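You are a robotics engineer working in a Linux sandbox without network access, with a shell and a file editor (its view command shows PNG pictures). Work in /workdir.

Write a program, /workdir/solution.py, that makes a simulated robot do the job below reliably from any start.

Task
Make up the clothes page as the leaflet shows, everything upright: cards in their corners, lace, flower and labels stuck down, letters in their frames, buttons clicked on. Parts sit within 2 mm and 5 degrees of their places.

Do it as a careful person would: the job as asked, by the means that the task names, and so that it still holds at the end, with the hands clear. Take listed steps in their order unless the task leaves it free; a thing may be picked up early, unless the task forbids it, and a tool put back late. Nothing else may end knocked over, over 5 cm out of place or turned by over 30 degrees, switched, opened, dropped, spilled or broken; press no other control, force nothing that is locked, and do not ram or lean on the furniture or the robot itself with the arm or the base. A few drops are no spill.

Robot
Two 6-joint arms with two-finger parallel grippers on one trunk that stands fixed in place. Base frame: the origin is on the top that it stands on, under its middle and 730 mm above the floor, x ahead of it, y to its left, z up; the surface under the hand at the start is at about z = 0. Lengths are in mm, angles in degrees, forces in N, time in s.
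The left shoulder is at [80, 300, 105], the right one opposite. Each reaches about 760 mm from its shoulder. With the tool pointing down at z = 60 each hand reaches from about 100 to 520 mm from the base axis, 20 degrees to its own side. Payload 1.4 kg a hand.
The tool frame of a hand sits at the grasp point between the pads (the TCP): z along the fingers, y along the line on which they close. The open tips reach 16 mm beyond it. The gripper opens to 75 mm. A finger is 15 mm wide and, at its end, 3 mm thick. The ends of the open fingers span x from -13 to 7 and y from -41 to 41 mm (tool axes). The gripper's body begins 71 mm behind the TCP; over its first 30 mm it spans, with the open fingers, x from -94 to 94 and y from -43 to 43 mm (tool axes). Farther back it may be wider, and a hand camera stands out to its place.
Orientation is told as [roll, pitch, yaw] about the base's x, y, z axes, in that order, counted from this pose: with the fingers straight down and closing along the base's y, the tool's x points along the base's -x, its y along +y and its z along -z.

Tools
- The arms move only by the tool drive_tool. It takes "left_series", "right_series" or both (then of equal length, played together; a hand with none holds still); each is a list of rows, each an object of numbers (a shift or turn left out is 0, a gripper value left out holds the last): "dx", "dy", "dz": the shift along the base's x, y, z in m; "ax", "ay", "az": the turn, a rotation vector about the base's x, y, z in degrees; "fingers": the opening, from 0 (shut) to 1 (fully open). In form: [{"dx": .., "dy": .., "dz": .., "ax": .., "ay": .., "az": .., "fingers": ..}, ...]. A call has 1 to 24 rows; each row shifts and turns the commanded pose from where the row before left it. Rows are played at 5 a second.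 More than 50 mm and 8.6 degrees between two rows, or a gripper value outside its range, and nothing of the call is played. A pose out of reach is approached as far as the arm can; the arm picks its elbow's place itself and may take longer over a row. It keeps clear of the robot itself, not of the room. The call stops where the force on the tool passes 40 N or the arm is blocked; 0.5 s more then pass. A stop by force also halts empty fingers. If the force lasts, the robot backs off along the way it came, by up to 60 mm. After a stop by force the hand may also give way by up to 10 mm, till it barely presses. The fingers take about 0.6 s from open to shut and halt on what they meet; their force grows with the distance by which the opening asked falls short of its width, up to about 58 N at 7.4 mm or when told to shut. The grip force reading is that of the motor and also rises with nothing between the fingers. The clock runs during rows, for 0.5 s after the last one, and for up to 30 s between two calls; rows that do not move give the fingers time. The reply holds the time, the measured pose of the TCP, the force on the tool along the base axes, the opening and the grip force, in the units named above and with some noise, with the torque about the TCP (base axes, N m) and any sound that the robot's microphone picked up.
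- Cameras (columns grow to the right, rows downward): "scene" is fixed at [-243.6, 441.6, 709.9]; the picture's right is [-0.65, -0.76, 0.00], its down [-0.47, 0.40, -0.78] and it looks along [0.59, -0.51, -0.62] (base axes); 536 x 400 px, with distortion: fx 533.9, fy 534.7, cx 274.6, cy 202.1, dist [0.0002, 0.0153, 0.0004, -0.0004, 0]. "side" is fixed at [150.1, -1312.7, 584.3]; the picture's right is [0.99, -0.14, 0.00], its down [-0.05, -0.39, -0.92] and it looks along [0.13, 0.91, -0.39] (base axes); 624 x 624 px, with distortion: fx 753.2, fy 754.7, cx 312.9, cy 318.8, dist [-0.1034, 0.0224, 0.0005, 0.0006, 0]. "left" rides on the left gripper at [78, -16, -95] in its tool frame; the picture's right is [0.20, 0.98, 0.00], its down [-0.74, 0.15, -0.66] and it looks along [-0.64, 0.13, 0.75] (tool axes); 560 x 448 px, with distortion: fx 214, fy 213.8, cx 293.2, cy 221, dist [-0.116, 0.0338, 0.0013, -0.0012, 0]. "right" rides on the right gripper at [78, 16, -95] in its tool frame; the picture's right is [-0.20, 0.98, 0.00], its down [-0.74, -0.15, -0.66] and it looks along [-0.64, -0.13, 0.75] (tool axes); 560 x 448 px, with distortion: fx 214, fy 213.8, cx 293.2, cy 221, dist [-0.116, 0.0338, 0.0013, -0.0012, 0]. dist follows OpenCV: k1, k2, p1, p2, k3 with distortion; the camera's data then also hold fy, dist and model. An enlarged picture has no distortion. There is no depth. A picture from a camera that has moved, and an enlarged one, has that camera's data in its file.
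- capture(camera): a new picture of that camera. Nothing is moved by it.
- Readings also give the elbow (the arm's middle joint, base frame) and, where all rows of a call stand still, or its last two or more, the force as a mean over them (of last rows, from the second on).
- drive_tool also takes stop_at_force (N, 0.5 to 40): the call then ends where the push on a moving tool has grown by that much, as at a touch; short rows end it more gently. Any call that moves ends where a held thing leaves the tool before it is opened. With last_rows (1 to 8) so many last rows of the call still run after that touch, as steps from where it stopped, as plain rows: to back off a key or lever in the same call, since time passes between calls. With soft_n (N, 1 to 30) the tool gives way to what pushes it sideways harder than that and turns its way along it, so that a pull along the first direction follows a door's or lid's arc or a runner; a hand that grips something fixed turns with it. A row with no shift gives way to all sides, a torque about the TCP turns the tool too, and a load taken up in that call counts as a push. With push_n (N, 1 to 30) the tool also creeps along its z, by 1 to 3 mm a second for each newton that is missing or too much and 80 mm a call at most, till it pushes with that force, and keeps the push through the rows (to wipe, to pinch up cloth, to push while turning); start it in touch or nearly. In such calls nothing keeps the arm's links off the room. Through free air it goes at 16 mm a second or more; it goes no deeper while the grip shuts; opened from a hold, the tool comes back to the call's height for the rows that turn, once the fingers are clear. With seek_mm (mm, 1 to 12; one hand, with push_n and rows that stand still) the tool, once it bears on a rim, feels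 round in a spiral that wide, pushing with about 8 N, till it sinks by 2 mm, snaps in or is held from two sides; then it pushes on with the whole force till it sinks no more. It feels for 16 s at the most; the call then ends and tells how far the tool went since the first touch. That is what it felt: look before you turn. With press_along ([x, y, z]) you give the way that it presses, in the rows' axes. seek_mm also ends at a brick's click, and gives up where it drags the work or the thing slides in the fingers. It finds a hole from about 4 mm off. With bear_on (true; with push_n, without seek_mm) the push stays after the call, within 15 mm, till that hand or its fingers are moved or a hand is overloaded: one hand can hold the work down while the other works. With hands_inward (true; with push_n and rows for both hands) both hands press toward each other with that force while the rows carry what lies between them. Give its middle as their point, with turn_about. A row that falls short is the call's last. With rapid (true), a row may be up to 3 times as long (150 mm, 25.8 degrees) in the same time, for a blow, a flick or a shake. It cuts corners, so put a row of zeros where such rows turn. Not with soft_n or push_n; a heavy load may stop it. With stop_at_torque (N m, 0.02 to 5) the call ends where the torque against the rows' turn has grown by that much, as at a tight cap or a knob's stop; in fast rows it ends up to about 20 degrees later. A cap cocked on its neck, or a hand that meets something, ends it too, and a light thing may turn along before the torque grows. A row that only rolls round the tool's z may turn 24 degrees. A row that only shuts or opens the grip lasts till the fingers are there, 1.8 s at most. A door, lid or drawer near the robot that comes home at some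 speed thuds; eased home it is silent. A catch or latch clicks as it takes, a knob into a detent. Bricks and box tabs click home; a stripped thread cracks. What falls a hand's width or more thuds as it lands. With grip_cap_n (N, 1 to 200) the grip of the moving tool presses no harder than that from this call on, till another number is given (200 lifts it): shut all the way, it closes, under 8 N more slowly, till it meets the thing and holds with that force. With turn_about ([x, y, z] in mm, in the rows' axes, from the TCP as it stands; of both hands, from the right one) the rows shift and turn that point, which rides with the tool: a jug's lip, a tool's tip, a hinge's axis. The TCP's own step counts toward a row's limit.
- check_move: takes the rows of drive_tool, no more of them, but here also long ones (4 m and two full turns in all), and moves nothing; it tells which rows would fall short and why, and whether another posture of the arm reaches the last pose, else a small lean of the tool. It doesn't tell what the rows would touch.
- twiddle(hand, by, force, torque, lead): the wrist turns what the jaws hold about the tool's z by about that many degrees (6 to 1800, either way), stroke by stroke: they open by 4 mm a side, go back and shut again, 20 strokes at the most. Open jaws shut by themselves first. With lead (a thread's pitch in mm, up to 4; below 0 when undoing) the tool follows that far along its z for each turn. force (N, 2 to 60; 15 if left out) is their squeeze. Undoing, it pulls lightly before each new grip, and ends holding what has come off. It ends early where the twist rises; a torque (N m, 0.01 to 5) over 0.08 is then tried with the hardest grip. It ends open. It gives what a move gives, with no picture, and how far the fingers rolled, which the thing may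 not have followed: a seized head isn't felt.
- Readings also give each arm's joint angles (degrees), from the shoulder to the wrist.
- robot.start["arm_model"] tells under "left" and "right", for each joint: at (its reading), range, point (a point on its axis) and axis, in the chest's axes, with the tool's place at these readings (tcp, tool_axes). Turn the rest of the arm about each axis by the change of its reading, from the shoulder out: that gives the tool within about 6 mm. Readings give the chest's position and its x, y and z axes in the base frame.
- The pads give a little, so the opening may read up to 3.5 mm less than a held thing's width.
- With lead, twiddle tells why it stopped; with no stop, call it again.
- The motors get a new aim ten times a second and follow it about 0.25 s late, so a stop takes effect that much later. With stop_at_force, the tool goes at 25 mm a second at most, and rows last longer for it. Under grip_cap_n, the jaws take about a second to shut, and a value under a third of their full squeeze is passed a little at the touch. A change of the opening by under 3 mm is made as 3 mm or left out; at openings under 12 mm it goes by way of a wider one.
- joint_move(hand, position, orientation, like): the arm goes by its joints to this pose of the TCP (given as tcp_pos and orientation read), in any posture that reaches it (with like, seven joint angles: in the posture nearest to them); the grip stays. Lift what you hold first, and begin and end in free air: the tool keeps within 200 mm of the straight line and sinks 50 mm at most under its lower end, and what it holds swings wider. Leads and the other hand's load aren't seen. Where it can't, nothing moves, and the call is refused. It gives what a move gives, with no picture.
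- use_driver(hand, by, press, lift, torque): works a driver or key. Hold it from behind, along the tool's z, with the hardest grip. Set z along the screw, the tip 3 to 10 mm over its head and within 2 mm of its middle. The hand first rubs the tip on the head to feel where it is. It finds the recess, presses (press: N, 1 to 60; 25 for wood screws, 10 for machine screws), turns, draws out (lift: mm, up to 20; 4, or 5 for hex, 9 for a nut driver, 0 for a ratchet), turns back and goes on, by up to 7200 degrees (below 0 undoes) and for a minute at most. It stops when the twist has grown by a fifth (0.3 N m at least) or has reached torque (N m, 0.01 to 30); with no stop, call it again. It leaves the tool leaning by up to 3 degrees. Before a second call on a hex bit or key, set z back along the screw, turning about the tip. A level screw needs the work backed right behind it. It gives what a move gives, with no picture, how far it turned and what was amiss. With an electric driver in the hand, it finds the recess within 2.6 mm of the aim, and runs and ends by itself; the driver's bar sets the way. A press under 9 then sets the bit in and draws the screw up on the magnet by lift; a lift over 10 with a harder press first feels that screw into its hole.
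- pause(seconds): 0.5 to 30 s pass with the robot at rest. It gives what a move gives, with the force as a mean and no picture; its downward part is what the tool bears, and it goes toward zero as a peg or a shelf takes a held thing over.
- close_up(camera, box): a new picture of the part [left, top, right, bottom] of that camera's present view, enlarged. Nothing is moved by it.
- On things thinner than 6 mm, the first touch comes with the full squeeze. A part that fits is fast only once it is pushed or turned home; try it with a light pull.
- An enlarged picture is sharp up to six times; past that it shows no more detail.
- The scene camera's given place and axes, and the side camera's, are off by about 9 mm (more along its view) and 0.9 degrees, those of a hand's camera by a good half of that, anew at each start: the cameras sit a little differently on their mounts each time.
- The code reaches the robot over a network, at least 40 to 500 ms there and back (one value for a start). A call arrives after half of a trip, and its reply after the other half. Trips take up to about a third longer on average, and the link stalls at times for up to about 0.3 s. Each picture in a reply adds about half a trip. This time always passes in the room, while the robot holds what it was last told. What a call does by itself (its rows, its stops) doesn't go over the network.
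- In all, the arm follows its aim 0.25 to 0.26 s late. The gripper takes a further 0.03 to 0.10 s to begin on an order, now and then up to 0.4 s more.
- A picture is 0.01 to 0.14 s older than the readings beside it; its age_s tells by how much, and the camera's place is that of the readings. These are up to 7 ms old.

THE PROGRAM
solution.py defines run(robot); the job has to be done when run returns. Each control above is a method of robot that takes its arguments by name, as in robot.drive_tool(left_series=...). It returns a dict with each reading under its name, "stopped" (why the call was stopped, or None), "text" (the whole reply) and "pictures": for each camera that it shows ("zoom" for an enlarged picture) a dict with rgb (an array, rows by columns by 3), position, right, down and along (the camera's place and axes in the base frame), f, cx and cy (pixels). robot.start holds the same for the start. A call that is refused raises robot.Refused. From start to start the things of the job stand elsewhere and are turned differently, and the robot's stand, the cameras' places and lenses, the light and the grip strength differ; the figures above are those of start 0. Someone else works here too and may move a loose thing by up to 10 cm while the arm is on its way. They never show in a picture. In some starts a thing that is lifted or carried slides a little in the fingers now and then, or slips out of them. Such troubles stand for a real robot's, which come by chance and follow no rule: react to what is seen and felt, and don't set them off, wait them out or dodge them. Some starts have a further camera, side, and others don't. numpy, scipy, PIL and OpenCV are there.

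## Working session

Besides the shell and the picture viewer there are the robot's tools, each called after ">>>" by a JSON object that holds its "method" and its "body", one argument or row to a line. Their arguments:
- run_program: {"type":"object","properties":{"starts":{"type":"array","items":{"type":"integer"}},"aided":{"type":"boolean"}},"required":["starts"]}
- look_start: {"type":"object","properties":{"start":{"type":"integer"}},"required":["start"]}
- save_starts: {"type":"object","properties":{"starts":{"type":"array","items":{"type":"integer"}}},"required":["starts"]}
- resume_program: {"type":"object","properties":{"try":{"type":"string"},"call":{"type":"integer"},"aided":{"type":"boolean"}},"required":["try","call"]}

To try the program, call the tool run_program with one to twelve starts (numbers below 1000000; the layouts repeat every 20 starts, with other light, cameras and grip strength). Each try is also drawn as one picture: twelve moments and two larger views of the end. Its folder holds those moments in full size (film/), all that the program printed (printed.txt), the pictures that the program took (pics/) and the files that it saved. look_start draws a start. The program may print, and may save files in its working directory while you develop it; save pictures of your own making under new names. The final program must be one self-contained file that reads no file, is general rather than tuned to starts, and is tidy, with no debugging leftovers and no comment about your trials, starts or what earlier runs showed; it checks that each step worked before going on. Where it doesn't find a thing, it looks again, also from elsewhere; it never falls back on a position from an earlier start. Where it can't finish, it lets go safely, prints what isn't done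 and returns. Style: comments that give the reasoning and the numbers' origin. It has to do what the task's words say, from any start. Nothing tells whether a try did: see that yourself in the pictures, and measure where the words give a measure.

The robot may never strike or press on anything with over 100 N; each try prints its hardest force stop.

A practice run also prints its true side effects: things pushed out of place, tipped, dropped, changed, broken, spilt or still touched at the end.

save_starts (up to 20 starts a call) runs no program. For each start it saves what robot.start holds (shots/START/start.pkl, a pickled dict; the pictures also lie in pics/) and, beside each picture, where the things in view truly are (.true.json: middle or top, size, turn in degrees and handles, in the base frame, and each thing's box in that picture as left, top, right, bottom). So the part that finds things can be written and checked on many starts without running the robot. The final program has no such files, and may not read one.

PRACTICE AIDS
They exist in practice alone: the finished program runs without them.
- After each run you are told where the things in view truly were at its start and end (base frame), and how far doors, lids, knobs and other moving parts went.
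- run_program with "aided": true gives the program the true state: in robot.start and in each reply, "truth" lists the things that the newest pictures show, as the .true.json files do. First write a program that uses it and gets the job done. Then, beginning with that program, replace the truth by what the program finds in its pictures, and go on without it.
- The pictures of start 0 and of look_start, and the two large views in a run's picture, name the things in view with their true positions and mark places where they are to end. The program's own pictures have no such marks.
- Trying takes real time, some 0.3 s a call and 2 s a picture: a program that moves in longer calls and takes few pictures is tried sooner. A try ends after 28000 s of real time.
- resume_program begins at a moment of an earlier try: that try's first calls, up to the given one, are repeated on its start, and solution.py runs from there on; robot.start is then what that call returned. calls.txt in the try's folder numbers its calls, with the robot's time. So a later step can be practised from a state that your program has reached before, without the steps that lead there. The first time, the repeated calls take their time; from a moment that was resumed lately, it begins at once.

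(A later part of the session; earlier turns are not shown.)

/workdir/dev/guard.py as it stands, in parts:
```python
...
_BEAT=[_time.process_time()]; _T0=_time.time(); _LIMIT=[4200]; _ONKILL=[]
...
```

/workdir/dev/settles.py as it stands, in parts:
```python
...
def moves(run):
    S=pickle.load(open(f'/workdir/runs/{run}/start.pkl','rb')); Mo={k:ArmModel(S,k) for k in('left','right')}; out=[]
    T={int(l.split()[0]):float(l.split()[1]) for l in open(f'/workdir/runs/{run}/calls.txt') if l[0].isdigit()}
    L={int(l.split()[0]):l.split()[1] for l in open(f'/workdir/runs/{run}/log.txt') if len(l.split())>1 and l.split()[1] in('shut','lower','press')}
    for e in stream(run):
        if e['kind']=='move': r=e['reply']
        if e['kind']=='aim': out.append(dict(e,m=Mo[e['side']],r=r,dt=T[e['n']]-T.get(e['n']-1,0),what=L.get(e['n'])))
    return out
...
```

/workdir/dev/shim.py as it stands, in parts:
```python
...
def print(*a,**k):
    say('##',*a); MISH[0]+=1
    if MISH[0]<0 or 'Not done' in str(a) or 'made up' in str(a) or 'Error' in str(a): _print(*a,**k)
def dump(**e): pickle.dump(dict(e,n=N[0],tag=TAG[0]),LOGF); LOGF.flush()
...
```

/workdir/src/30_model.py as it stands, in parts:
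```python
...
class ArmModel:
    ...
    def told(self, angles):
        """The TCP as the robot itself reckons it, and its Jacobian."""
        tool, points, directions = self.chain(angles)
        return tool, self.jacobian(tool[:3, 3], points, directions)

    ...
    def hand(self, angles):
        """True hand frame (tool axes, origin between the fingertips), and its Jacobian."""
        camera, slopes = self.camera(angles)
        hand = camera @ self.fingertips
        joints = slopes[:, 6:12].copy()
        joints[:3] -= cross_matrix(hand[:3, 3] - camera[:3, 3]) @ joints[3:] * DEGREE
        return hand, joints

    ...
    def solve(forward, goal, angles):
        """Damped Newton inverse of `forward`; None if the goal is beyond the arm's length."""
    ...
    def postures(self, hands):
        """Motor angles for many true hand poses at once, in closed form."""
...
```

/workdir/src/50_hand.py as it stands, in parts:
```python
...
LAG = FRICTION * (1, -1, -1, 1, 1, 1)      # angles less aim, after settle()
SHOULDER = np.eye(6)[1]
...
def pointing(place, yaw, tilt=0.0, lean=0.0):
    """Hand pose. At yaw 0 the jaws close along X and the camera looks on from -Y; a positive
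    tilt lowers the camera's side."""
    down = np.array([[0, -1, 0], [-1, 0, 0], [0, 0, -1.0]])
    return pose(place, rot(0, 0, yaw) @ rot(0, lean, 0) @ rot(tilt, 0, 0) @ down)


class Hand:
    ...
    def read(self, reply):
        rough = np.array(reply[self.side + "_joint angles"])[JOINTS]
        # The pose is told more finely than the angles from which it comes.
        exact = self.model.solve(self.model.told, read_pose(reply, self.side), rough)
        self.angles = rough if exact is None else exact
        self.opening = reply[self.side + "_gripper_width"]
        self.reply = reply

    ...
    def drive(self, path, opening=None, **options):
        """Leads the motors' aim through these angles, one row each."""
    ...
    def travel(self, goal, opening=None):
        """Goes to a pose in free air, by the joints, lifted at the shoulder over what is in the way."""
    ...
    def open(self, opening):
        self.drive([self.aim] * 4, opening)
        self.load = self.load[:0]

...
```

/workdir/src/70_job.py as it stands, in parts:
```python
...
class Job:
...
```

```bash
cd /workdir && cat src/70_job.py src/00_head.py src/15_kit.py src/17_parts.py
```

```text
# ---------------------------------------------------------------------------------------------
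# The job
# ---------------------------------------------------------------------------------------------

# Pictures of these spots from 210 mm up cover the mat and the table round it.
SURVEY = [np.array([side * x, y, MAT], float) for side in (-1, 1)
          for x, y in ((100, 140), (130, -10), (130, -150), (360, -150), (360, 0), (330, 150))]
ALL_SIDES = (0, 90, 180, 270)


@contextlib.contextmanager
def attempt(subject):
    try:
        yield
    except Mishap as mishap:
        print(f"{subject}: {mishap}")


class Job:
    def __init__(self, robot):
        self.parts = kit()
        self.room = Room(self.parts)
        self.hands = [Hand(robot, side, self.room) for side in ("right", "left")]

    def use(self, hand):
        """The arms share the page, so the one that isn't needed goes out of the way."""
        for other in self.hands:
            if other is not hand:
                other.park()
        return hand

    def get_ready(self):
        for hand in self.hands:
            self.use(hand).calibrate()
        feet = [hand.foot() for hand in self.hands]
        # The arms' own bases, and the foot of the camera mast behind them.
        for foot in feet + [np.mean(feet, axis=0) - (0, 60)]:
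            self.room.add(foot + 46 * circle(16), 110)
        # The robot counts a low beam between the bases as its trunk, and keeps the hands off it.
        self.room.add([foot + (0, y) for foot in feet for y in (-46, 46)], TABLE + 30)
        for spot in SURVEY:
            with attempt("survey"):
                hand = self.go_look(spot, 210, (0,))
                hand.look(WIDE_BOX)      # sharp enough for the grid, which teaches the arm's errors out here
                self.scan(hand, spot)

    def go_look(self, spot, height, yaws, slant=0.35):
        """Brings a camera over a spot, from one of these sides if it can be had. Gives the hand."""
        for sides in (yaws, ALL_SIDES):
            options = [(*hand.vantage(spot, height, sides, slant), hand) for hand in self.hands]
            cost, goal, hand = min(options, key=lambda option: option[0] + 12 * option[2].parked)
            if np.isfinite(cost):
                self.use(hand).travel(goal, 12 if height > 150 else 60)
                return hand
        raise Mishap("no camera can be brought over the spot")

    def scan(self, hand, spot):
        """Takes a wide picture; forgets the parts that have gone and looks into what may be a missing one."""
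        view = hand.look()
        self.room.note(view)
        for part in self.parts:
            if part.pose is not None and not part.done and unit(view.camera[:3, 3] - part.pose[:3, 3])[2] > 0.64:
                colours, seen = view.sample(part.pose[:3, 3] + sheet((-4, -4), (4, 4), 1).reshape(-1, 3))
                if seen.all() and likeness(colours.mean(axis=0), MAT_TINT) > 0.5 and colours.std(axis=0).max() < 0.1:
                    part.pose = None
        for part, point in candidates(view, self.room, spot):
            self.identify(hand, part, point, 8 if part.tumbles else 14)

    def identify(self, hand, part, point, reach):
        """Looks for a part near a point in an enlarged picture."""
        view = hand.look(hand.box(point, norm(part.size) / 2 + 0.8 * reach), part)
        part.pose = check_place(view, part)
        near_stand = not part.tumbles and (part.stand is None or norm((point - part.stand)[:2]) < part.size[0] / 2)
        # A grasp that closed on nothing may mean that it lies lower than was thought.
        for on_stand in ((True, False), (False, True))[len(part.failed_grasps) % 3 == 2] if near_stand else (False,):
            if part.pose is None:
                part.pose = recognise(view, self.room, part, point, reach, on_stand)
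                if part.pose is not None and on_stand and part.stand is None:
                    part.stand = part.pose[:3, 3]
                    self.room.add(part.corners(), STAND)
        if part.pose is not None and part.tumbles:
            part.top_known = find_top(view, part)
        if part.pose is not None and part.is_flat and norm((part.pose - part.place)[:2, 3]) > 10:
            learn_print(view, part)
        return view

    def inspect(self, part):
        """Looks closely at where a part was last seen."""
        spot, normal = part.pose[:3, 3].copy(), part.pose[:3, 2]
        spot[2] = min(spot[2], under(self.room.heights(without=part), spot) + 10)
        # A view that misled once would do so again.
        turn = (0, 35, -35)[len(part.failed_grasps) % 3]
        if abs(normal[2]) < 0.7:
            yaw = np.arctan2(normal[0], -normal[1]) / DEGREE + turn
            hand = self.go_look(spot, 125, (yaw, yaw + 180), 0.7)
        else:
            hand = self.go_look(spot, 135, np.add(ALL_SIDES, turn))
        self.scan(hand, spot)
        if part.pose is not None and norm((part.pose[:3, 3] - spot)[:2]) < 1:
            self.identify(hand, part, spot, 8)
            if part.pose is None:
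                self.scan(hand, spot)
        if part.pose is None:
            self.identify(hand, part, spot, 50)

    def locate(self, part):
        """Finds out where a part lies now, looking from more and more places if need be."""
        last = part.place[:3, 3] if part.pose is None else part.pose[:3, 3]
        if part.pose is not None:
            self.inspect(part)
        for yaws, spot in itertools.product(((-60, 60), (0,)), sorted([last] + SURVEY, key=lambda spot: norm(spot - last))):
            if part.pose is not None:
                return
            with attempt(part.name):
                self.scan(self.go_look(spot, 190, yaws), spot)
                if part.pose is not None:
                    self.inspect(part)

    @staticmethod
    def in_place(part):
        if part.pose is None or not (part.fast and part.top_known):
            return False
        miss = gap(part.place, part.pose)
        if part.kind == "button":
            return norm(miss[:3]) < 2 and part.pose[2, 2] > np.cos(5 * DEGREE)
        if part.base:
            return norm(miss[:3]) < 2 and norm(miss[3:]) < 5
        # Corners and frames leave 0.8 mm of play; what is clearly further out sits on their rim.
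        return (abs(part.corners() - part.corners(part.place)) < (1.4, 1.4, 2)).all()

    def move(self, part, aside=False):
        """Makes the part's next move. Gives False if there is none."""
        move = Planner(self.room, self.hands, part).next_move(aside or not part.top_known)
        if move is not None:
            self.use(move.hand)
            Handling(part, move).carry_out()
        return move is not None

    def make_room(self, part):
        """Moves a tile or button that lies close to the part, or to its place, out of the way."""
        for other in self.parts:
            if other.tumbles and not other.done and other is not part and other.pose is not None:
                if min(norm((other.pose - frame)[:2, 3]) for frame in (part.pose, part.place)) < norm(part.size) / 2 + 25:
                    self.locate(other)
                    if other.pose is not None and self.move(other, aside=True):
                        return True
        return False

    def place(self, part):
        """Looks and moves by turns until the part is seen in its place."""
        for _ in range(8):
            with attempt(part.name):
                self.locate(part)
                part.done = self.in_place(part)
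                if part.done:
                    part.pose = seated(part)
                if part.done or part.pose is None:
                    return
                part.stuck &= norm((part.pose - part.place)[:2, 3]) < (40 if part.base else 2.5)
                if part.stuck or not (self.move(part) or self.make_room(part)):
                    return

    def make_up(self):
        """Works through the steps in their order; what fails gets another turn at its step's end."""
        for _, parts in itertools.groupby(self.parts, lambda part: part.kind):
            for part in list(parts) * 2:
                if not part.done and (part.base is None or part.base.done):
                    self.place(part)

    def look_over(self):
        """Strikes off whatever no longer shows in its place."""
        for x, y in SIGNS * 45:
            hand = self.go_look(np.array([x, y, 0.0]), 160, ALL_SIDES)
            view = hand.look(hand.box((x, y, 0), 70))
            for part in self.parts:
                if part.done and (part.place[0, 3] > 0, part.place[1, 3] > 0) == (x > 0, y > 0):
                    view.relief = self.room.heights(without=part)
                    part.done = check_place(view, part) is not None


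def run(robot):
    job = Job(robot)
    try:
        job.get_ready()
        job.make_up()
        job.look_over()
        job.make_up()
        job.use(None)
    except (Mishap, robot.Refused) as trouble:
        print("Gave up:", trouble)
    left = [part.name for part in job.parts if not part.done]
    print("Not done: " + ", ".join(left) if left else "The page is made up.")
"""Makes up the clothes page."""
import collections
import contextlib
import copy
import functools
import itertools

import cv2
import numpy as np
from numpy.lib.stride_tricks import sliding_window_view
from numpy.linalg import norm
from scipy.ndimage import gaussian_filter1d, maximum_filter1d
from scipy.spatial import cKDTree
from scipy.spatial.transform import Rotation

cv2.setNumThreads(1)
DEGREE = np.pi / 180
UP = np.array([0.0, 0, 1])


# ---------------------------------------------------------------------------------------------
# The kit. Page frame: origin on the page's middle, X to the reader's right, Y away, Z up.
# Places are those that the leaflet draws; sizes and heights are those of the kit's pieces.
# ---------------------------------------------------------------------------------------------

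TABLE, MAT, STAND = -22, -4, 3
MAT_AREA = (-390, -135), (390, 177)
PAGE_AREA = (-101, -101), (101, 101)
STOPS = [((-48, 102), (48, 113)), ((-48, -113), (48, -102)),
         ((102, -48), (113, 48)), ((-113, -48), (-102, 48))]
STOP_HEIGHT, RIM_HEIGHT, STUD_HEIGHT = 5, 2.5, 4
SLOTS = {"outfit": (-57, 26), "floral": (29, 26), "style": (-57, -54), "brands": (29, -54)}
FRAMES = [(x, 80) for x in range(-75, 76, 25)]
STUDS = [(86, y) for y in (46, 6, -34, -74)]
SIGNS = np.array([(1, 1), (-1, 1), (-1, -1), (1, -1)])


def bar(middle, half):
    return np.subtract(middle, half), np.add(middle, half)


# The legs of the photo corners, and the walls of the letter frames.
RIMS = ([bar(slot + sign * offset, half) for slot in SLOTS.values() for sign in SIGNS
         for offset, half in (((40, 25), (1.3, 7)), ((34.5, 30.5), (7, 1.3)))]
        + [bar(frame + sign * np.array(offset), half) for frame in FRAMES for sign in (1, -1)
           for offset, half in (((11, 0), (1.3, 12)), ((0, 11), (12, 1.3)))])

# The page's polka dots: 23 rows, every other one shifted by half a step.
DOT_PITCH = 8.989
DOTS = np.array([(x, 99.16 - DOT_PITCH * row, 0) for row in range(23)
                 for x in np.arange(-92.39 - DOT_PITCH / 2 * (row % 2), 99, DOT_PITCH)])
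DOT_TREE = cKDTree(DOTS)

# The mat's 25 mm grid, which is printed a little unevenly, as bars between its crossings:
# middle, way along, way across.
GRID_X = np.arange(-375, 376, 25) + np.resize([0.13, 0.25, 0.37, -0.23, -0.11, 0.01], 31)
GRID_Y = np.arange(-129, 172, 25) - np.array([-3, 20, 6, 28, 9, 32, 16, 0, 23, 41, 26, 6, 25]) / 100
GRID = np.array([((x, y + 12.5, MAT), (0, 1, 0), (1, 0, 0)) for x in GRID_X for y in GRID_Y[:-1]]
                + [((x + 12.5, y, MAT), (1, 0, 0), (0, 1, 0)) for x in GRID_X[:-1] for y in GRID_Y])
GRID = GRID[abs(GRID[:, 0]).max(axis=1) > 115]

# Outlines of the letters, in tenths of a millimetre, each with the light side to its right.
LETTERS = {
    "C": "20,-54 -1,-56 -20,-51 -36,-41 -46,-25 -50,-2 -47,22 -36,41 -20,51 -1,55 24,52 40,43 50,25 31,19 "
         "25,29 19,34 9,37 0,37 -15,32 -24,20 -27,5 -26,-12 -21,-26 -13,-34 -1,-38 14,-37 24,-31 33,-18 "
         "52,-25 48,-34 39,-44 29,-51",
    "L": "42,-53 -37,-53 -37,53 -14,53 -14,-36 42,-36",
    "T": "11,-53 -11,-53 -11,36 -45,36 -45,53 45,53 45,36 11,36",
    "H": "-45,-53 -45,53 -23,53 -23,11 23,11 23,53 45,53 45,-53 23,-53 23,-8 -23,-8 -23,-53",
    "E": "45,-53 -41,-53 -41,53 42,53 42,36 -18,36 -18,9 38,9 38,-8 -18,-8 -18,-36 45,-36",
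    "S": "25,-52 4,-55 -20,-53 -34,-47 -44,-35 -47,-25 -25,-22 -22,-30 -18,-34 -6,-38 14,-37 21,-33 24,-27 "
         "24,-20 19,-14 10,-10 -24,-2 -32,3 -38,9 -42,19 -41,34 -36,43 -27,50 -6,55 17,53 32,48 41,37 43,28 "
         "22,25 15,35 3,39 -13,37 -20,29 -19,21 -14,16 29,4 37,-1 43,-8 46,-19 44,-36 37,-45"}
PEARL_RADIUS, PEARL_HEIGHT = 1.75, 6.3     # the bead in the flower's heart, over the flower's middle
OUTLINE, RIDGE, PRINT = range(3)


def circle(count):
    turns = np.arange(count) * 2 * np.pi / count
    return np.c_[np.cos(turns), np.sin(turns)]


def letter_marks(letter):
    """A letter's edges. An edge is a point, the way along the edge and the way across it."""
    if letter == "O":
        # Two ovals, a hair fuller at the shoulders than at the foot.
        ring = circle(48) @ (1, 1j)
        loops = [ring * (5.51 - 0.05 * ring ** 2 + (0.006 - 0.014j) * ring ** 3 - 0.1 * ring ** 4).real,
                 (ring * (3.49 - 0.33 * ring ** 2 - (0.003 + 0.011j) * ring ** 3 - 0.05 * ring ** 4).real)[::-1]]
    else:
        loops = [np.array([pair.split(",") for pair in LETTERS[letter].split()], float) @ (0.1, 0.1j)]
    marks = []
    for loop in loops:
        corners = np.c_[loop.real, loop.imag, np.full(len(loop), SHAPES["tile"].size[2] / 2)]
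        for a, b in zip(np.roll(corners, 1, axis=0), corners):
            count, along = int(norm(b - a) / 1.1) + 1, unit(b - a)
            marks += [(a + (b - a) * (n + 0.5) / count, along, np.cross(along, UP)) for n in range(count)]
    return np.array(marks)


class Shape:
    """An upright box or cylinder with rounded edges, kept as points along those edges."""

    def __init__(self, size, rounding=0.0, is_round=False):
        self.size, self.rounding, self.is_round = np.array(size, float), rounding, is_round
        plan = circle(40) if is_round else SIGNS
        self.corners = np.array([(*xy, z) for xy in plan[::1 + is_round] for z in (1, -1)]) * self.size / 2
        top = np.c_[plan, np.ones(len(plan))] * (self.size / 2 - rounding)
        bottom = top * (1, 1, -1)
        walls = unit(np.cross(top - np.roll(top, 1, axis=0), UP))
        samples = []
        for k, wall in enumerate(walls):
            for a, b, other in ((top[k - 1], top[k], UP), (bottom[k - 1], bottom[k], -UP),
                                (top[k - 1], bottom[k - 1], walls[k - 1])):
                count = int(norm(b - a) / self.size.max() * 20) + 1
                samples += [(a + (b - a) * (n + 0.5) / count, unit(b - a), wall, other) for n in range(count)]
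        self.points, self.along, self.face, self.other_face = np.array(samples).transpose(1, 0, 2)

    def edges(self, eye):
        """The edges that show from `eye`, and whether each is outline or a ridge within it."""
        sight = unit(eye - self.points)
        facing = np.array([(sight * face).sum(axis=1) for face in (self.face, self.other_face)])
        between = self.face + self.other_face
        outline = facing.prod(axis=0) < 0
        shown = outline | ((facing.min(axis=0) > 0.2) & (norm(between, axis=1) < 1.5))
        out = unit(np.cross(self.along, sight))
        out *= np.where((out * between).sum(axis=1) < 0, -1, 1)[:, None]
        points = self.points + self.rounding * np.where(outline[:, None], out, unit(between))
        return np.stack([points, self.along, out], axis=1)[shown], np.where(outline, OUTLINE, RIDGE)[shown]


SHAPES = {"card": Shape((76, 57, 5)), "lace": Shape((74, 20, 4)), "flower": Shape((26, 26, 16), 3, True),
          "label": Shape((40, 13, 6), 0.5), "tile": Shape((18, 18, 12), 0.8), "button": Shape((16, 16, 10), 0.8, True)}


class Part:
    def __init__(self, name, kind, place, colour, base=None):
        self.name, self.kind, self.shape, self.base = name, kind, SHAPES[kind], base
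        self.size = self.shape.size
        self.place = raised(pose(place), self.size[2] / 2)
        self.tint, self.shade = np.array(colour[:2]), colour[2]
        self.is_flat = kind in ("card", "lace", "label")
        self.marks = letter_marks(name[-1]) if kind == "tile" else np.zeros((0, 3, 3))
        self.tumbles = kind in ("tile", "button")
        self.pose = None
        self.stand = None
        self.top_known = not self.tumbles
        self.stuck = False                        # pressed down for good: a pull would lift the page
        self.fast = kind in ("card", "tile")      # the others have to be glued or clicked on first
        self.done = False
        self.failed_grasps = []

    def unlettered(self):
        twin = copy.copy(self)
        twin.marks = self.marks[:0]
        return twin

    def corners(self, frame=None):
        return apply(self.pose if frame is None else frame, self.shape.corners)

    def edges(self, eye):
        """The shape's edges and the print's, in the part's frame; the latter point to the light side."""
        edges, roles = self.shape.edges(eye)
        sight = unit(eye - UP * self.size[2] / 2)
        marks = self.marks
        if self.kind == "flower":
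            across = unit(np.cross(sight, (0.6, 0.8, 0)))
            ring = circle(120) @ np.array([across, np.cross(sight, across)])
            marks = np.stack([UP * PEARL_HEIGHT + PEARL_RADIUS * ring, np.cross(ring, sight), -ring], axis=1)
        if sight[2] < 0.2:
            return edges, roles
        return np.concatenate([edges, marks]), np.r_[roles, np.full(len(marks), PRINT)]


def kit():
    """The parts in the leaflet's order. A colour is log red/green, log blue/green and log
    brightness, all against the page's white."""
    colours = {"outfit": (0.25, 0.09, -0.63), "floral": (0.23, -0.04, -0.31),
               "style": (0.05, 0.03, -0.2), "brands": (0.1, -0.16, -0.37)}
    parts = [Part(name + " card", "card", (*slot, 0), colours[name]) for name, slot in SLOTS.items()]
    _, floral, _, brands = parts
    x, y = SLOTS["floral"]
    lace = Part("lace", "lace", (x, y, 5), (0.07, 0.03, -0.22), floral)
    parts += [lace, Part("flower", "flower", (x - 18, y, 9), (0.21, -0.135, -0.9), lace)]
    x, y = SLOTS["brands"]
    parts += [Part(name + " label", "label", (x - 8, y + up, 5), colour, brands) for name, up, colour in (
        ("grey", 17, (-0.02, 0.05, -0.46)), ("red", 0, (0.73, 0.1, -0.67)), ("black", -17, (0, 0, -1.0)))]
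    tints = (0.82, 0.1), (0.42, -0.45), (0.15, -0.7), (-0.33, -0.33), (-0.62, 0.01), (-0.34, 0.36), (0.22, 0.42)
    parts += [Part("letter " + letter, "tile", (*frame, 0), (*tint, -0.8))
              for letter, frame, tint in zip("CLOTHES", FRAMES, tints)]
    return parts + [Part(f"button {n}", "button", (*stud, 0), (0.14, -0.36, -0.55)) for n, stud in enumerate(STUDS, 1)]
```

```bash
cd /workdir && cat src/30_model.py && cat dev/settles.py dev/z.py && cat dev/shim.py dev/guard.py build.sh sm lg
```

```text
# ---------------------------------------------------------------------------------------------
# Where the hand truly is
# ---------------------------------------------------------------------------------------------

JOINTS = [0, 1, 3, 4, 5, 6]    # the third of the seven readings is a filler
TIP_BEYOND_TCP = 16
STRAIGHT_ELBOW = 30            # nearer to straight, the elbow has little leverage left
SQUARE = np.array([0, 0, 90, 90, 90, 0.0])      # upper arm upright, forearm level, fingers down
# Balls round the camera, the gripper's body and the wrist (tool frame; radius last), which the
# robot keeps off the shoulder's column. Measured with check_move, to about 12 mm.
BULK = np.array([(80, 18, -96, 67), (-36, 0, -57, 111), (-45, 0, -144, 82)])
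# Where the search for the page begins: in the middle of the space that both hands reach.
BASE_GUESS = pose((-45, -330, -22), rot(0, 0, 90))


class ArmModel:
    """Maps motor angles to the true pose of the hand camera in the page frame.

    The readings are off by degrees, so the arm's stand, the joints' zeros, the wrist's sag and
    the camera's mount are fitted to the poses that the page's dots give."""

    # How far the 6 stand, 6 zero, 2 sag and 6 mount figures may be off (mm, degrees).
    DOUBT = np.array([150, 60, 15, 1, 1, 5] + [3] * 6 + [0.3] * 2 + [5] * 3 + [0.6] * 3, float)
    # Play between motor and link, which no reading shows (degrees).
    PLAY = np.array([0.13, 0.04, 0.04, 0.06, 0.12, 0.08])

    def __init__(self, start, side):
        told = start["arm_model"][side]
        chest = pose(start["chest position"], np.array(start["chest axes"]).T)
        self.at = np.array(told["at"])[JOINTS]
        self.low, self.high = np.array(told["range"])[JOINTS].T
        self.points = apply(chest, np.array(told["point"])[JOINTS])
        axes = np.array(told["axis"])[JOINTS] @ chest[:3, :3].T
        self.axes = axes / norm(axes, axis=1)[:, None]
        self.tool = chest @ pose(told["tcp"], rot(turn_of(np.array(told["tool_axes"]).T)))
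        self.mount = inverse(read_pose(start, side)) @ camera_pose(start["pictures"][side])
        self.fingertips = inverse(self.mount) @ pose((0, 0, TIP_BEYOND_TCP))
        self.errors = np.zeros(len(self.DOUBT))
        self.doubt = np.diag(self.DOUBT ** 2)
        self.sightings = []

        # Shoulder, elbow and wrist pitch turn in one upright plane, and the last two axes meet
        # in a point of it. There a link is a complex number (up + i * out) that a joint turns.
        tool, points, directions = self.chain(SQUARE)
        wrist = np.r_[points[5, :2], points[4, 2]]
        self.links = np.diff([*points[:4], wrist], axis=0) @ (1j, 0, 1)
        self.senses = np.sign(directions[range(6), [2, 1, 1, 1, 0, 2]])
        self.tool_in_wrist = moved(tool, -wrist)
        self.balls = apply(self.tool_in_wrist, BULK[:, :3] * (1, 1 if side == "right" else -1, 1))

    def chain(self, angles):
        """Tool pose, and a point on and the direction of each joint axis, in the base frame."""
        axes, shift, points, directions = np.eye(3), np.zeros(3), [], []
        for point, axis, angle in zip(self.points, self.axes, angles - self.at):
            points.append(axes @ point + shift)
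            directions.append(axes @ axis)
            axes = axes @ cv2.Rodrigues(axis * (angle * DEGREE))[0]
            shift = points[-1] - axes @ point
        return pose(shift, axes) @ self.tool, np.array(points), np.array(directions)

    @staticmethod
    def jacobian(place, points, directions):
        """Step of a frame at `place` per degree of each joint."""
        arm = place - points
        sweep = (directions[:, [1, 2, 0]] * arm[:, [2, 0, 1]]
                 - directions[:, [2, 0, 1]] * arm[:, [1, 2, 0]])
        return np.vstack([sweep.T * DEGREE, directions.T])

    def told(self, angles):
        """The TCP as the robot itself reckons it, and its Jacobian."""
        tool, points, directions = self.chain(angles)
        return tool, self.jacobian(tool[:3, 3], points, directions)

    def camera(self, angles):
        """True camera pose, and its slopes by the fitted figures."""
        _, points, directions = self.chain(angles)
        # The hand's weight hangs about 1.6 times as far out from the wrist as the roll joint.
        levers = self.jacobian(points[3] + 1.6 * (points[5] - points[3]), points, directions)[2, 3:5]
        true = angles + self.errors[6:12]
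        true[3:5] += self.errors[12:14] * levers
        tool, points, directions = self.chain(true)
        stand = self.stand()
        camera = stand @ tool @ self.mount @ moved(np.eye(4), self.errors[14:])
        joints = self.jacobian(camera[:3, 3], apply(stand, points), directions @ stand[:3, :3].T)
        by_stand = np.eye(6)
        by_stand[:3, 3:] = -cross_matrix(camera[:3, 3] - stand[:3, 3]) * DEGREE
        by_mount = np.kron(np.eye(2), camera[:3, :3])
        return camera, np.hstack([by_stand, joints, joints[:, 3:5] * levers, by_mount])

    def stand(self):
        return moved(BASE_GUESS, self.errors[:6])

    def hand(self, angles):
        """True hand frame (tool axes, origin between the fingertips), and its Jacobian."""
        camera, slopes = self.camera(angles)
        hand = camera @ self.fingertips
        joints = slopes[:, 6:12].copy()
        joints[:3] -= cross_matrix(hand[:3, 3] - camera[:3, 3]) @ joints[3:] * DEGREE
        return hand, joints

    def scatter(self, slopes):
        """Covariance of one camera pose: the joints' play, and what the model leaves out."""
        play = slopes[:, 6:12] * self.PLAY
        return play @ play.T + np.diag([0.25] * 3 + [0.05] * 3) ** 2

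    def learn(self, angles, camera):
        """Adds one true camera pose and refits the errors to all of them."""
        self.sightings.append((angles, camera))
        for _ in range(3 if len(self.sightings) < 6 else 1):
            known, pull = np.diag(self.DOUBT ** -2), -self.errors / self.DOUBT ** 2
            for seen_at, seen in self.sightings:
                guess, slopes = self.camera(seen_at)
                miss, weight = gap(guess, seen), np.linalg.inv(self.scatter(slopes))
                if len(self.sightings) > 6:
                    weight = weight / max(1, miss @ weight @ miss / 20)
                known += slopes.T @ weight @ slopes
                pull += slopes.T @ weight @ miss
            self.doubt = np.linalg.inv(known)
            self.errors = self.errors + self.doubt @ pull

    @staticmethod
    def solve(forward, goal, angles):
        """Damped Newton inverse of `forward`; None if the goal is beyond the arm's length."""
        weights = np.array([1, 1, 1, 3.5, 3.5, 3.5])
        for _ in range(25):
            now, slopes = forward(angles)
            miss, slopes = gap(now, goal) * weights, slopes * weights[:, None]
            if norm(miss) < 0.01:
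                return angles
            change = slopes.T @ np.linalg.solve(slopes @ slopes.T + 0.002 * np.eye(6), miss)
            angles = angles + change * min(1, 30 / np.abs(change).max())
        return None

    def postures(self, hands):
        """Motor angles for many true hand poses at once, in closed form."""
        hand_in_wrist = self.tool_in_wrist @ self.mount @ moved(np.eye(4), self.errors[14:]) @ self.fingertips
        wrists = inverse(self.stand()) @ np.reshape(hands, (-1, 4, 4)) @ inverse(hand_in_wrist)
        centre = wrists[:, :3, 3] - self.points[0]
        swing = np.arctan2(centre[:, 1], centre[:, 0])
        in_plane = Rotation.from_rotvec(-swing[:, None] * UP).as_matrix() @ wrists[:, :3, :3]
        pitch, lean, roll = Rotation.from_matrix(in_plane).as_euler("YXZ").T
        first, upper, fore, last = self.links
        span = centre[:, 2] + 1j * norm(centre[:, :2], axis=1) - first - last * np.exp(1j * pitch)
        cosine = (abs(span) ** 2 - abs(upper) ** 2 - abs(fore) ** 2) / (2 * abs(upper * fore))
        elbow = np.arccos(np.clip(cosine, -1, 1)) - np.angle(fore / upper)
        shoulder = np.angle(span / (upper + fore * np.exp(1j * elbow)))
        turns = np.degrees(np.c_[swing, shoulder, elbow, pitch - shoulder - elbow, lean, roll])
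        return SQUARE + turns * self.senses - self.errors[6:12]

    def shoulder_room(self, angles):
        """For many postures, how much nearer to its own shoulder the robot would let the hand come."""
        turns = np.radians((angles - SQUARE) * self.senses)
        pitches = np.cumsum(turns[:, 1:4], axis=1)
        wrist = np.exp(1j * pitches) @ self.links[1:]
        axes = Rotation.from_euler("YXZ", np.c_[pitches[:, 2], turns[:, 4:]]).as_matrix()
        x, y, z = (axes @ self.balls.T).transpose(1, 2, 0)
        return (norm([x + wrist.imag, y, np.maximum(z + wrist.real - 15, 0)], axis=0).T - BULK[:, 3]).min(axis=1)

    def spare(self, hands):
        """Degrees left to the nearest joint limit; the stretched elbow and the shoulder's column count too."""
        angles = self.postures(hands)
        # Both the readings and the true angles have to stay within the limits.
        spares = []
        for reading in (angles, angles + self.errors[6:12]):
            spares += [*(reading - self.low).T, *(self.high - reading).T, self.shoulder_room(reading) / 4]
        return np.min(spares + [angles[:, 2] - STRAIGHT_ELBOW, 110 - abs(angles[:, 0])], axis=0)
exec(open('/workdir/dev/lib.py').read())
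def moves(run):
    S=pickle.load(open(f'/workdir/runs/{run}/start.pkl','rb')); Mo={k:ArmModel(S,k) for k in('left','right')}; out=[]
    T={int(l.split()[0]):float(l.split()[1]) for l in open(f'/workdir/runs/{run}/calls.txt') if l[0].isdigit()}
    L={int(l.split()[0]):l.split()[1] for l in open(f'/workdir/runs/{run}/log.txt') if len(l.split())>1 and l.split()[1] in('shut','lower','press')}
    for e in stream(run):
        if e['kind']=='move': r=e['reply']
        if e['kind']=='aim': out.append(dict(e,m=Mo[e['side']],r=r,dt=T[e['n']]-T.get(e['n']-1,0),what=L.get(e['n'])))
    return out
def plot(xs,ys,lim,w=560,h=170,txt=''):
    i=np.full((h,w,3),255,np.uint8); X=lambda x:int((x-min(xs))/(np.ptp(xs)+1e-9)*(w-10))+5
    for g in range(-int(lim),int(lim)+1): cv2.line(i,(0,int(h/2-g/lim*h/2)),(w,int(h/2-g/lim*h/2)),(220,220,220) if g else (0,0,0))
    for x,y in zip(xs,ys):
        for v,c in zip(y,((255,0,0),(0,160,0),(0,0,255))): cv2.circle(i,(X(x),int(h/2-np.clip(v/lim,-1,1)*h/2)),2,c,-1)
    cv2.putText(i,txt+f' {min(xs):.0f}..{max(xs):.0f}',(2,12),0,.45,(0,0,0),1); return i
exec(open('/workdir/dev/lib.py').read())
np.set_printoptions(precision=1)
run=sys.argv[1]; rs=[range(int(a),int(b)+1) for a,b in zip(sys.argv[2::2],sys.argv[3::2])]
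S=pickle.load(open(f'runs/{run}/start.pkl','rb')); Mo={k:ArmModel(S,k) for k in('left','right')}
f=lambda a:' '.join(f'{x:.1f}' for x in a)
for e in stream(run):
    if e['n']>rs[-1][-1]: break
    on=any(e['n'] in r for r in rs)
    if e['kind']=='pic':
        m=Mo[e['side']]; m.errors=e['errors']; m.fingertips=e['tips']
        if on: H=m.hand(e['q'])[0]; print(e['n'],'pic model',f(H[:3,3]),'drift',f(gap(H,e['drift']@H)),'d',e['view']['dots'],'b',e['view']['bars'])
    if on and e['kind']=='aim': print(e['n'],'mv  model',f(Mo[e['side']].hand(e['q'])[0][:3,3]),'q-aim',f(e['q']-e['aim']),'q',e['q'].round().astype(int))
    if on and e['kind']=='track': print('      tr',f(e['out'][:3,3]),f"{e['share']:.2f}")

import pickle, time, traceback
np.set_printoptions(precision=1, suppress=True, linewidth=200)
LOGF=open('log.pk','wb'); TXT=open('log.txt','w'); TAG=[('ready',)]; N=[0]; JOB=[]; _print=print
def say(*a): _print(f'{N[0]:4d}',*a,file=TXT,flush=True)
MISH=[0]; MAXCALLS=[1300]
def print(*a,**k):
    say('##',*a); MISH[0]+=1
    if MISH[0]<0 or 'Not done' in str(a) or 'made up' in str(a) or 'Error' in str(a): _print(*a,**k)
def dump(**e): pickle.dump(dict(e,n=N[0],tag=TAG[0]),LOGF); LOGF.flush()
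class _Robot:
    def __init__(s,r): s.r=r; s.start=r.start; s.Refused=r.Refused; s.last=None
    def __getattr__(s,k):
        def call(**a):
            if N[0]>MAXCALLS[0]: raise RuntimeError('too many calls')
            s.last=r=getattr(s.r,k)(**a); N[0]+=1; _BEAT[0]=time.process_time()
            if k in('drive_tool','joint_move'):
                x=[l for l in r['text'].split('\n') if l and not l.startswith(('left','right','chest','t:','stops so far'))]
                if x or r['stopped']: say('   text',x,r['stopped'])
            return r
        return call
def safe(f,*a):
    try: f and f(*a)
    except Exception: say('shim Error',traceback.format_exc()[-200:])
def wrap(cls,name,after=None,before=None):
    f=getattr(cls,name) if cls else globals()[name]
    def g(*a,**k):
        safe(before,*a); r=f(*a,**k); safe(after,r,*a)
        return r
    if cls: setattr(cls,name,g)
    else: globals()[name]=g
def P6(F): return None if F is None else np.r_[F[:3,3],turn_of(F)]
def _looked(v,s,*a,**k):
    d=dict(v.__dict__); d.pop('clear'); d.pop('relief'); d['rgb']=cv2.imencode('.jpg',v.rgb,[1,96,cv2.IMWRITE_JPEG_SAMPLING_FACTOR,cv2.IMWRITE_JPEG_SAMPLING_FACTOR_444])[1]
    s.view=v; dump(kind='pic',side=s.side,aim=s.aim.copy(),q=s.angles.copy(),view=d,w=s.opening,errors=s.model.errors.copy(),tips=s.model.fingertips.copy(),drift=s.drift,truth=s.robot.last.get('truth'),poses=[p.pose for p in s.room.parts])
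wrap(Hand,'look',_looked)
wrap(Hand,'read',lambda r,s,rep: dump(kind='move',side=s.side,q=s.angles.copy(),reply={k:v for k,v in dict(rep).items() if k not in('pictures','text','arm_model')}))
wrap(Hand,'drive',lambda r,s,*a,**k: dump(kind='aim',side=s.side,q=s.angles.copy(),aim=s.aim.copy()))
wrap(Hand,'calibrate',lambda r,s: say('cal',s.side,len(s.model.sightings),s.foot()))
wrap(Hand,'shut',lambda r,s,f: say('   shut',s.opening,s.reply[s.side+'_gripper_force']))
wrap(Hand,'lower',lambda r,s,d: say(f'   lower {d:.1f} F',s.reply.get(s.side+'_mean force'),'at',s.frame()[:3,3]))
wrap(Hand,'press',lambda r,s,q,f: say(f'   press {f} F',s.reply.get(s.side+'_mean force'),'at',s.frame()[:3,3]))
wrap(Job,'identify',lambda r,j,h,p,pt,reach: say('  id',p.name,pt,reach,'->',P6(p.pose),p.top_known,f'd{r.dots} b{r.bars}'))
wrap(None,'recognise',lambda r,v,room,p,*a: dump(kind='rec',part=p.name,args=a,out=r,marks=p.marks if p.is_flat else None))
def _tracked(r,v,p,F,*a):
    dump(kind='track',part=p.name,args=(F,*a),out=r[0],share=r[1],marks=p.marks if p.is_flat else None,top=p.top_known)
    if r[1]<.75 or norm(gap(F,r[0]))>1.5: say('    track',p.name,gap(F,r[0]),f'{r[1]:.2f} d{v.dots} b{v.bars}')
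wrap(None,'track',_tracked)
wrap(Handling,'watch',lambda r,h,*a: say('   watch',gap(h.move.target,h.hand.frame()@r),'dots',h.hand.view.dots))
def _move(h):
    m=h.move; tl=lambda F:int(round(np.degrees(np.arcsin(-(F@m.grasp)[2,0])))); TAG[0]=(h.part.name,)
    say(' MOVE',h.part.name,m.hand.side,'tilt',tl(m.source),tl(m.target),'idx',*m.index,'slack',m.slack,m.release,'final' if m.final else m.target[:3,3])
wrap(Handling,'carry_out',None,_move)
def _placed(r,j,p): say('PLACED' if p.done else 'FAILED',p.name,None if p.pose is None else gap(p.place,p.pose),'t',j.hands[0].reply['t'])
wrap(Job,'place',_placed,lambda j,p:TAG.__setitem__(0,(p.name,)))
wrap(Job,'look_over',lambda r,j:say('OVER',[p.name for p in j.parts if not p.done]))
def _ready(r,j): say('missing',[p.name for p in j.parts if p.pose is None]); dump(kind='room',fixed=np.float16(j.room.fixed),clutter=np.float16(j.room.clutter))
wrap(Job,'get_ready',_ready,lambda j:JOB.append(j))
_run=run
def run(robot):
    pickle.dump({k:v for k,v in dict(robot.start).items()},open('start.pkl','wb')); r=_Robot(robot)
    try:
        _run(r); j=JOB[0]; TAG[0]=('end',)
        h=j.go_look(np.zeros(3),230,(0,),0.15); v=h.look(h.box(np.zeros(3),125))
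        cv2.imwrite('end.png',v.at(v.rgb,v.project(sheet((-110,-110),(110,110),.4,6)[::-1]))[...,::-1]); j.use(None)
    except Exception: say(traceback.format_exc()); _print(traceback.format_exc()[-150:])
    _print('calls',N[0],'cpu',round(time.process_time()),'wall',round(time.time()-_T0),'MB',__import__('resource').getrusage(0).ru_maxrss//1024)

import threading as _th, time as _time, os as _os, sys as _sys, faulthandler as _fh
_BEAT=[_time.process_time()]; _T0=_time.time(); _LIMIT=[4200]; _ONKILL=[]
def _watch():
    while True:
        _th.Event().wait(5)
        if _time.process_time()-_BEAT[0]>90 or _time.time()-_T0>_LIMIT[0]:
            print('WATCHDOG',round(_time.time()-_T0),flush=True)
            try:
                import traceback
                for f in _sys._current_frames().values(): print(''.join(traceback.format_stack(f)[-4:]),flush=True)
                for f in _ONKILL: f()
            finally: _os._exit(1)
_th.Thread(target=_watch,daemon=True).start()
#!/bin/sh
# usage: build.sh [dev files...]
cat src/*.py "$@" > solution.py && python -m py_compile solution.py
#!/bin/sh
# usage: sm RUNNUMBER : mishaps per start, condensed
for d in runs/$1_*; do echo "== ${d#runs/} moves $(grep -c MOVE $d/log.txt)"; grep -E "##|FAILED|OVER \['|Error" $d/log.txt | sed 's/  */ /g; s/^ //; s/## //; s/stopped in row [0-9]* //; s/; the commanded.*//; s/ t [0-9.]*$//' | uniq -c -f1 | sed 's/^ *1 //; s/^ *\([0-9]*\) \([0-9]* \)/\2x\1 /' | cut -c1-100 | head -${2:-14}; done
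#!/bin/sh
# usage: lg run from to [grep -v pattern]
grep -v "joints allow a turn about the tool's z of: [^'\"]*\"\] None" runs/$1/log.txt | sed "s/\"\(left\|right\) joints allow[^\"]*\"//; s/  */ /g; s/\[ /[/g; s/ \]/]/g; s/\.\([] ]\)/\1/g; s/-0\([] ]\)/0\1/g" | grep -v "text \[, .stops so far[^,]*,[^,]*\] None" | awk -v a=$2 -v b=$3 '$1>=a && $1<=b' | grep -Ev "${4:-zzzz}" | cut -c1-190
```

```bash
cd /workdir && cat > /tmp/lo.py <<'E'
exec(open('/workdir/dev/settles.py').read())
import glob
np.set_printoptions(precision=2,suppress=True,linewidth=200)
for run in sorted(glob.glob('runs/013_*')+glob.glob('runs/015_*')):
    run=run[5:]
    M=moves(run); last={}; D={'lower':[],'shut':[]}
    for e in M:
        p=last.get(e['side']); last[e['side']]=e
        if p is None or e['what'] not in D: continue
        dq=e['q']-p['q']; J=e['m'].told(p['q'])[1]
        d=dq.copy()
        if e['what']=='lower': d[1]=0
        D[e['what']].append(np.r_[dq,(J@d)[:3]])
    for k,v in D.items():
        if len(v)>(3 if run<'014' else 0) and (k=='lower')==(run<'014'):
            v=np.array(v); print(run,k,len(v),'mean',v.mean(0),'sd',v.std(0) if len(v)>2 else '')
E
python /tmp/lo.py
```

```text
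013_start20 lower 31 mean [-0.09  1.21  0.19 -0.18 -0.24 -0.19 -0.2  -0.09 -0.8 ] sd [0.11 0.69 0.18 0.17 0.17 0.18 0.58 0.62 0.82]
013_start22 lower 21 mean [-0.09  0.89  0.16 -0.19 -0.19 -0.11 -0.01  0.03 -0.66] sd [0.12 0.44 0.22 0.23 0.17 0.17 0.46 0.54 0.95]
013_start24 lower 20 mean [-0.08  0.75  0.35 -0.3  -0.18 -0.19 -0.25 -0.22 -1.51] sd [0.09 0.59 0.25 0.23 0.2  0.23 0.48 0.47 1.12]
013_start25 lower 25 mean [-0.07  0.87  0.14 -0.19 -0.21 -0.17  0.09  0.15 -0.59] sd [0.07 0.34 0.21 0.19 0.17 0.18 0.45 0.58 0.94]
013_start26 lower 21 mean [-0.09  0.81  0.22 -0.24 -0.18 -0.15 -0.03 -0.2  -0.93] sd [0.1  0.51 0.31 0.2  0.15 0.15 0.85 0.54 1.37]
013_start36 lower 22 mean [-0.07  0.93  0.22 -0.19 -0.15 -0.17 -0.05  0.09 -0.95] sd [0.08 0.45 0.26 0.2  0.16 0.17 0.5  0.41 1.14]
015_start23 shut 1 mean [ 0.14 -0.07 -0.02 -0.    0.03 -0.07  0.1  -0.9   0.6 ] sd 
015_start25 shut 1 mean [ 0.01  0.01 -0.01  0.07 -0.12  0.01 -0.4  -0.3  -0.1 ] sd 
015_start26 shut 1 mean [ 0.26 -0.03  0.14 -0.02  0.2   0.13 -1.1  -1.   -0.3 ] sd 
015_start27 shut 1 mean [ 0.11  0.06 -0.19  0.41  0.09 -0.12 -0.9  -0.1   0.5 ] sd 
015_start30 shut 2 mean [ 0.02 -0.01  0.02  0.21  0.01 -0.   -0.85  0.3  -0.05] sd 
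015_start36 shut 1 mean [ 0.06 -0.14  0.33  0.04  0.02 -0.04 -1.5   0.2  -0.3 ] sd 
015_start38 shut 2 mean [ 0.08 -0.01 -0.02  0.14  0.11  0.02 -0.55 -0.05  0.25] sd 
015_start39 shut 1 mean [ 0.   -0.06  0.01  0.1  -0.14 -0.1  -0.5  -0.2   0.3 ] sd 
```

```bash
cd /workdir && cat > dev/exp16.py <<'E'

import pickle
def run(robot):
    job=Job(robot); h=job.hands[0]; L=[]
    def rec(tag): _BEAT[0]=_time.process_time(); L.append((tag,h.angles.copy(),h.aim.copy(),h.reply['t']))
    for pi,goal in enumerate((pointing((30,-20,70),0),pointing((0,70,70),30,10))):
        h.travel(goal,20); a=h.model.postures(goal)[0]; S=h.model.hand(a)[1]
        back=np.array([1.1,-1.7,-1.3,0,0,1.5]); back[3:5]=-np.linalg.solve(S[:2,3:5],S[:2]@back)
        L.append((('pose',pi),a,S,0))
        def st(tail=()): h.drive([a-LAG+back*s for s in (1,1,.7,.45,.25,.1,0,0,0)]+list(tail))
        def low(share):
            s=h.aim+share*(h.angles-h.aim)*(1-SHOULDER); g=s-6*SHOULDER/S[2,1]
            h.drive([*np.linspace(s,g,5)[1:],g,g])
        for k in range(9):
            for nm,sh in (('A',0),('B',1),('C',.5)):
                st(); rec('st'); low(sh); rec('low'+nm)
            st(); rec('st'); h.read(robot.pause(seconds=2)); rec('pause1'); h.read(robot.pause(seconds=6)); rec('pause2'); h.drive([h.aim]*8); rec('zero')
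            st([a-LAG]*14); rec('stlong'); low(0); rec('lowlong')
            st([a-LAG*.3]); rec('strelax'); h.drive([h.angles]*8); rec('relaxed1'); h.drive([h.aim]*8); rec('relaxed2')
    pickle.dump(L,open('L.pk','wb'))
E
./build.sh dev/guard.py dev/exp16.py && echo ok
```

```text
ok
```

>>> {"method": "run_program", "body": {
  "starts": [38,30,25],
  "aided": true
}}

```text
start 38: the program ran to its end; ended at 761 s after 272 calls; force stops 0; side effects: none; picture: runs/016_start38/film.png
truly, at the start (base frame, mm): outfit card middle [453.0, 135.0, 28.0], turned -90.0 degrees; floral card middle [353.0, 260.0, 28.0], turned -90.0 degrees; style card middle [353.0, 135.0, 28.0], turned -90.0 degrees; brands card middle [453.0, 260.0, 28.0], turned -90.0 degrees; lace trim middle [258.0, 240.0, 27.0], turned -90.0 degrees; peach flower middle [258.0, 125.0, 33.0], turned -90.0 degrees; clothing label middle [338.0, -330.0, 28.0], turned -90.0 degrees; clothing label middle [338.0, -415.0, 28.0], turned -90.0 degrees; clothing label middle [338.0, -245.0, 28.0], turned -90.0 degrees; letter tile middle [334.0, -497.0, 6.0], turned 144.0 degrees; letter tile middle [394.0, -406.0, 24.0], turned -78.0 degrees; letter tile middle [440.0, -456.0, 24.0], turned 159.0 degrees; letter tile middle [497.0, -100.0, 24.0], turned -137.0 degrees; letter tile middle [442.0, -395.0, 24.0], turned 40.0 degrees; letter tile middle [470.0, -46.0, 24.0], turned -113.0 degrees; letter tile middle [525.0, -347.0, 9.0], turned 40.0 degrees
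truly, at the end (base frame, mm): outfit card middle [453.0, 135.0, 28.0], turned -90.0 degrees; floral card middle [353.0, 260.0, 28.0], turned -90.0 degrees; style card middle [353.0, 135.0, 28.0], turned -90.0 degrees; brands card middle [453.0, 260.0, 28.0], turned -90.0 degrees; lace trim middle [258.0, 240.0, 27.0], turned -90.0 degrees; peach flower middle [258.0, 125.0, 33.0], turned -90.0 degrees; clothing label middle [338.0, -330.0, 28.0], turned -90.0 degrees; clothing label middle [338.0, -415.0, 28.0], turned -90.0 degrees; clothing label middle [338.0, -245.0, 28.0], turned -90.0 degrees; letter tile middle [334.0, -497.0, 6.0], turned 144.0 degrees; letter tile middle [394.0, -406.0, 24.0], turned -78.0 degrees; letter tile middle [440.0, -456.0, 24.0], turned 159.0 degrees; letter tile middle [497.0, -100.0, 24.0], turned -137.0 degrees; letter tile middle [442.0, -395.0, 24.0], turned 40.0 degrees; letter tile middle [470.0, -46.0, 24.0], turned -113.0 degrees; letter tile middle [525.0, -347.0, 9.0], turned 40.0 degrees

start 30: the program ran to its end; ended at 737 s after 272 calls; force stops 0; side effects: none; picture: runs/016_start30/film.png
truly, at the start (base frame, mm): outfit card middle [453.0, 135.0, 28.0], turned -90.0 degrees; floral card middle [353.0, 260.0, 28.0], turned -90.0 degrees; style card middle [353.0, 135.0, 28.0], turned -90.0 degrees; brands card middle [453.0, 260.0, 28.0], turned -90.0 degrees; lace trim middle [258.0, 240.0, 27.0], turned -90.0 degrees; peach flower middle [258.0, 125.0, 33.0], turned -90.0 degrees; clothing label middle [338.0, -330.0, 28.0], turned -90.0 degrees; clothing label middle [338.0, -415.0, 28.0], turned -90.0 degrees; clothing label middle [338.0, -245.0, 28.0], turned -90.0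 degrees; letter tile middle [375.0, -298.0, 24.0], turned 51.0 degrees; letter tile middle [525.0, -445.0, 9.0], turned 91.0 degrees; letter tile middle [540.0, -362.0, 6.0], turned -69.0 degrees; letter tile middle [493.0, -120.0, 24.0], turned -16.0 degrees; letter tile middle [458.0, -366.0, 24.0], turned -61.0 degrees; letter tile middle [481.0, -184.0, 24.0], turned 158.0 degrees; letter tile middle [494.0, -307.0, 24.0], turned 55.0 degrees
truly, at the end (base frame, mm): outfit card middle [453.0, 135.0, 28.0], turned -90.0 degrees; floral card middle [353.0, 260.0, 28.0], turned -90.0 degrees; style card middle [353.0, 135.0, 28.0], turned -90.0 degrees; brands card middle [453.0, 260.0, 28.0], turned -90.0 degrees; lace trim middle [258.0, 240.0, 27.0], turned -90.0 degrees; peach flower middle [258.0, 125.0, 33.0], turned -90.0 degrees; clothing label middle [338.0, -330.0, 28.0], turned -90.0 degrees; clothing label middle [338.0, -415.0, 28.0], turned -90.0 degrees; clothing label middle [338.0, -245.0, 28.0], turned -90.0 degrees; letter tile middle [375.0, -298.0, 24.0], turned 51.0 degrees; letter tile middle [525.0, -445.0, 9.0], turned 91.0 degrees; letter tile middle [540.0, -362.0, 6.0], turned -69.0 degrees; letter tile middle [493.0, -120.0, 24.0], turned -16.0 degrees; letter tile middle [458.0, -366.0, 24.0], turned -61.0 degrees; letter tile middle [481.0, -184.0, 24.0], turned 158.0 degrees; letter tile middle [494.0, -307.0, 24.0], turned 55.0 degrees

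start 25: the program ran to its end; ended at 731 s after 272 calls; force stops 0; side effects: none; picture: runs/016_start25/film.png
truly, at the start (base frame, mm): outfit card middle [453.0, 185.0, 28.0], turned -90.0 degrees; floral card middle [353.0, 310.0, 28.0], turned -90.0 degrees; style card middle [353.0, 185.0, 28.0], turned -90.0 degrees; brands card middle [453.0, 310.0, 28.0], turned -90.0 degrees; lace trim middle [258.0, 290.0, 27.0], turned -90.0 degrees; peach flower middle [258.0, 175.0, 33.0], turned -90.0 degrees; clothing label middle [338.0, -280.0, 28.0], turned -90.0 degrees; clothing label middle [338.0, -365.0, 28.0], turned -90.0 degrees; clothing label middle [338.0, -195.0, 28.0], turned -90.0 degrees; letter tile middle [505.0, -250.0, 24.0], turned 127.0 degrees; letter tile middle [488.0, -343.0, 24.0], turned -94.0 degrees; letter tile middle [411.0, -388.0, 24.0], turned 109.0 degrees; letter tile middle [369.0, -198.0, 24.0], turned -146.0 degrees; letter tile middle [437.0, -266.0, 24.0], turned -100.0 degrees; letter tile middle [408.0, -197.0, 24.0], turned -106.0 degrees; letter tile middle [451.0, -403.0, 24.0], turned -150.0 degrees
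truly, at the end (base frame, mm): outfit card middle [453.0, 185.0, 28.0], turned -90.0 degrees; floral card middle [353.0, 310.0, 28.0], turned -90.0 degrees; style card middle [353.0, 185.0, 28.0], turned -90.0 degrees; brands card middle [453.0, 310.0, 28.0], turned -90.0 degrees; lace trim middle [258.0, 290.0, 27.0], turned -90.0 degrees; peach flower middle [258.0, 175.0, 33.0], turned -90.0 degrees; clothing label middle [338.0, -280.0, 28.0], turned -90.0 degrees; clothing label middle [338.0, -365.0, 28.0], turned -90.0 degrees; clothing label middle [338.0, -195.0, 28.0], turned -90.0 degrees; letter tile middle [505.0, -250.0, 24.0], turned 127.0 degrees; letter tile middle [488.0, -343.0, 24.0], turned -94.0 degrees; letter tile middle [411.0, -388.0, 24.0], turned 109.0 degrees; letter tile middle [369.0, -198.0, 24.0], turned -146.0 degrees; letter tile middle [437.0, -266.0, 24.0], turned -100.0 degrees; letter tile middle [408.0, -197.0, 24.0], turned -106.0 degrees; letter tile middle [451.0, -403.0, 24.0], turned -150.0 degrees
```

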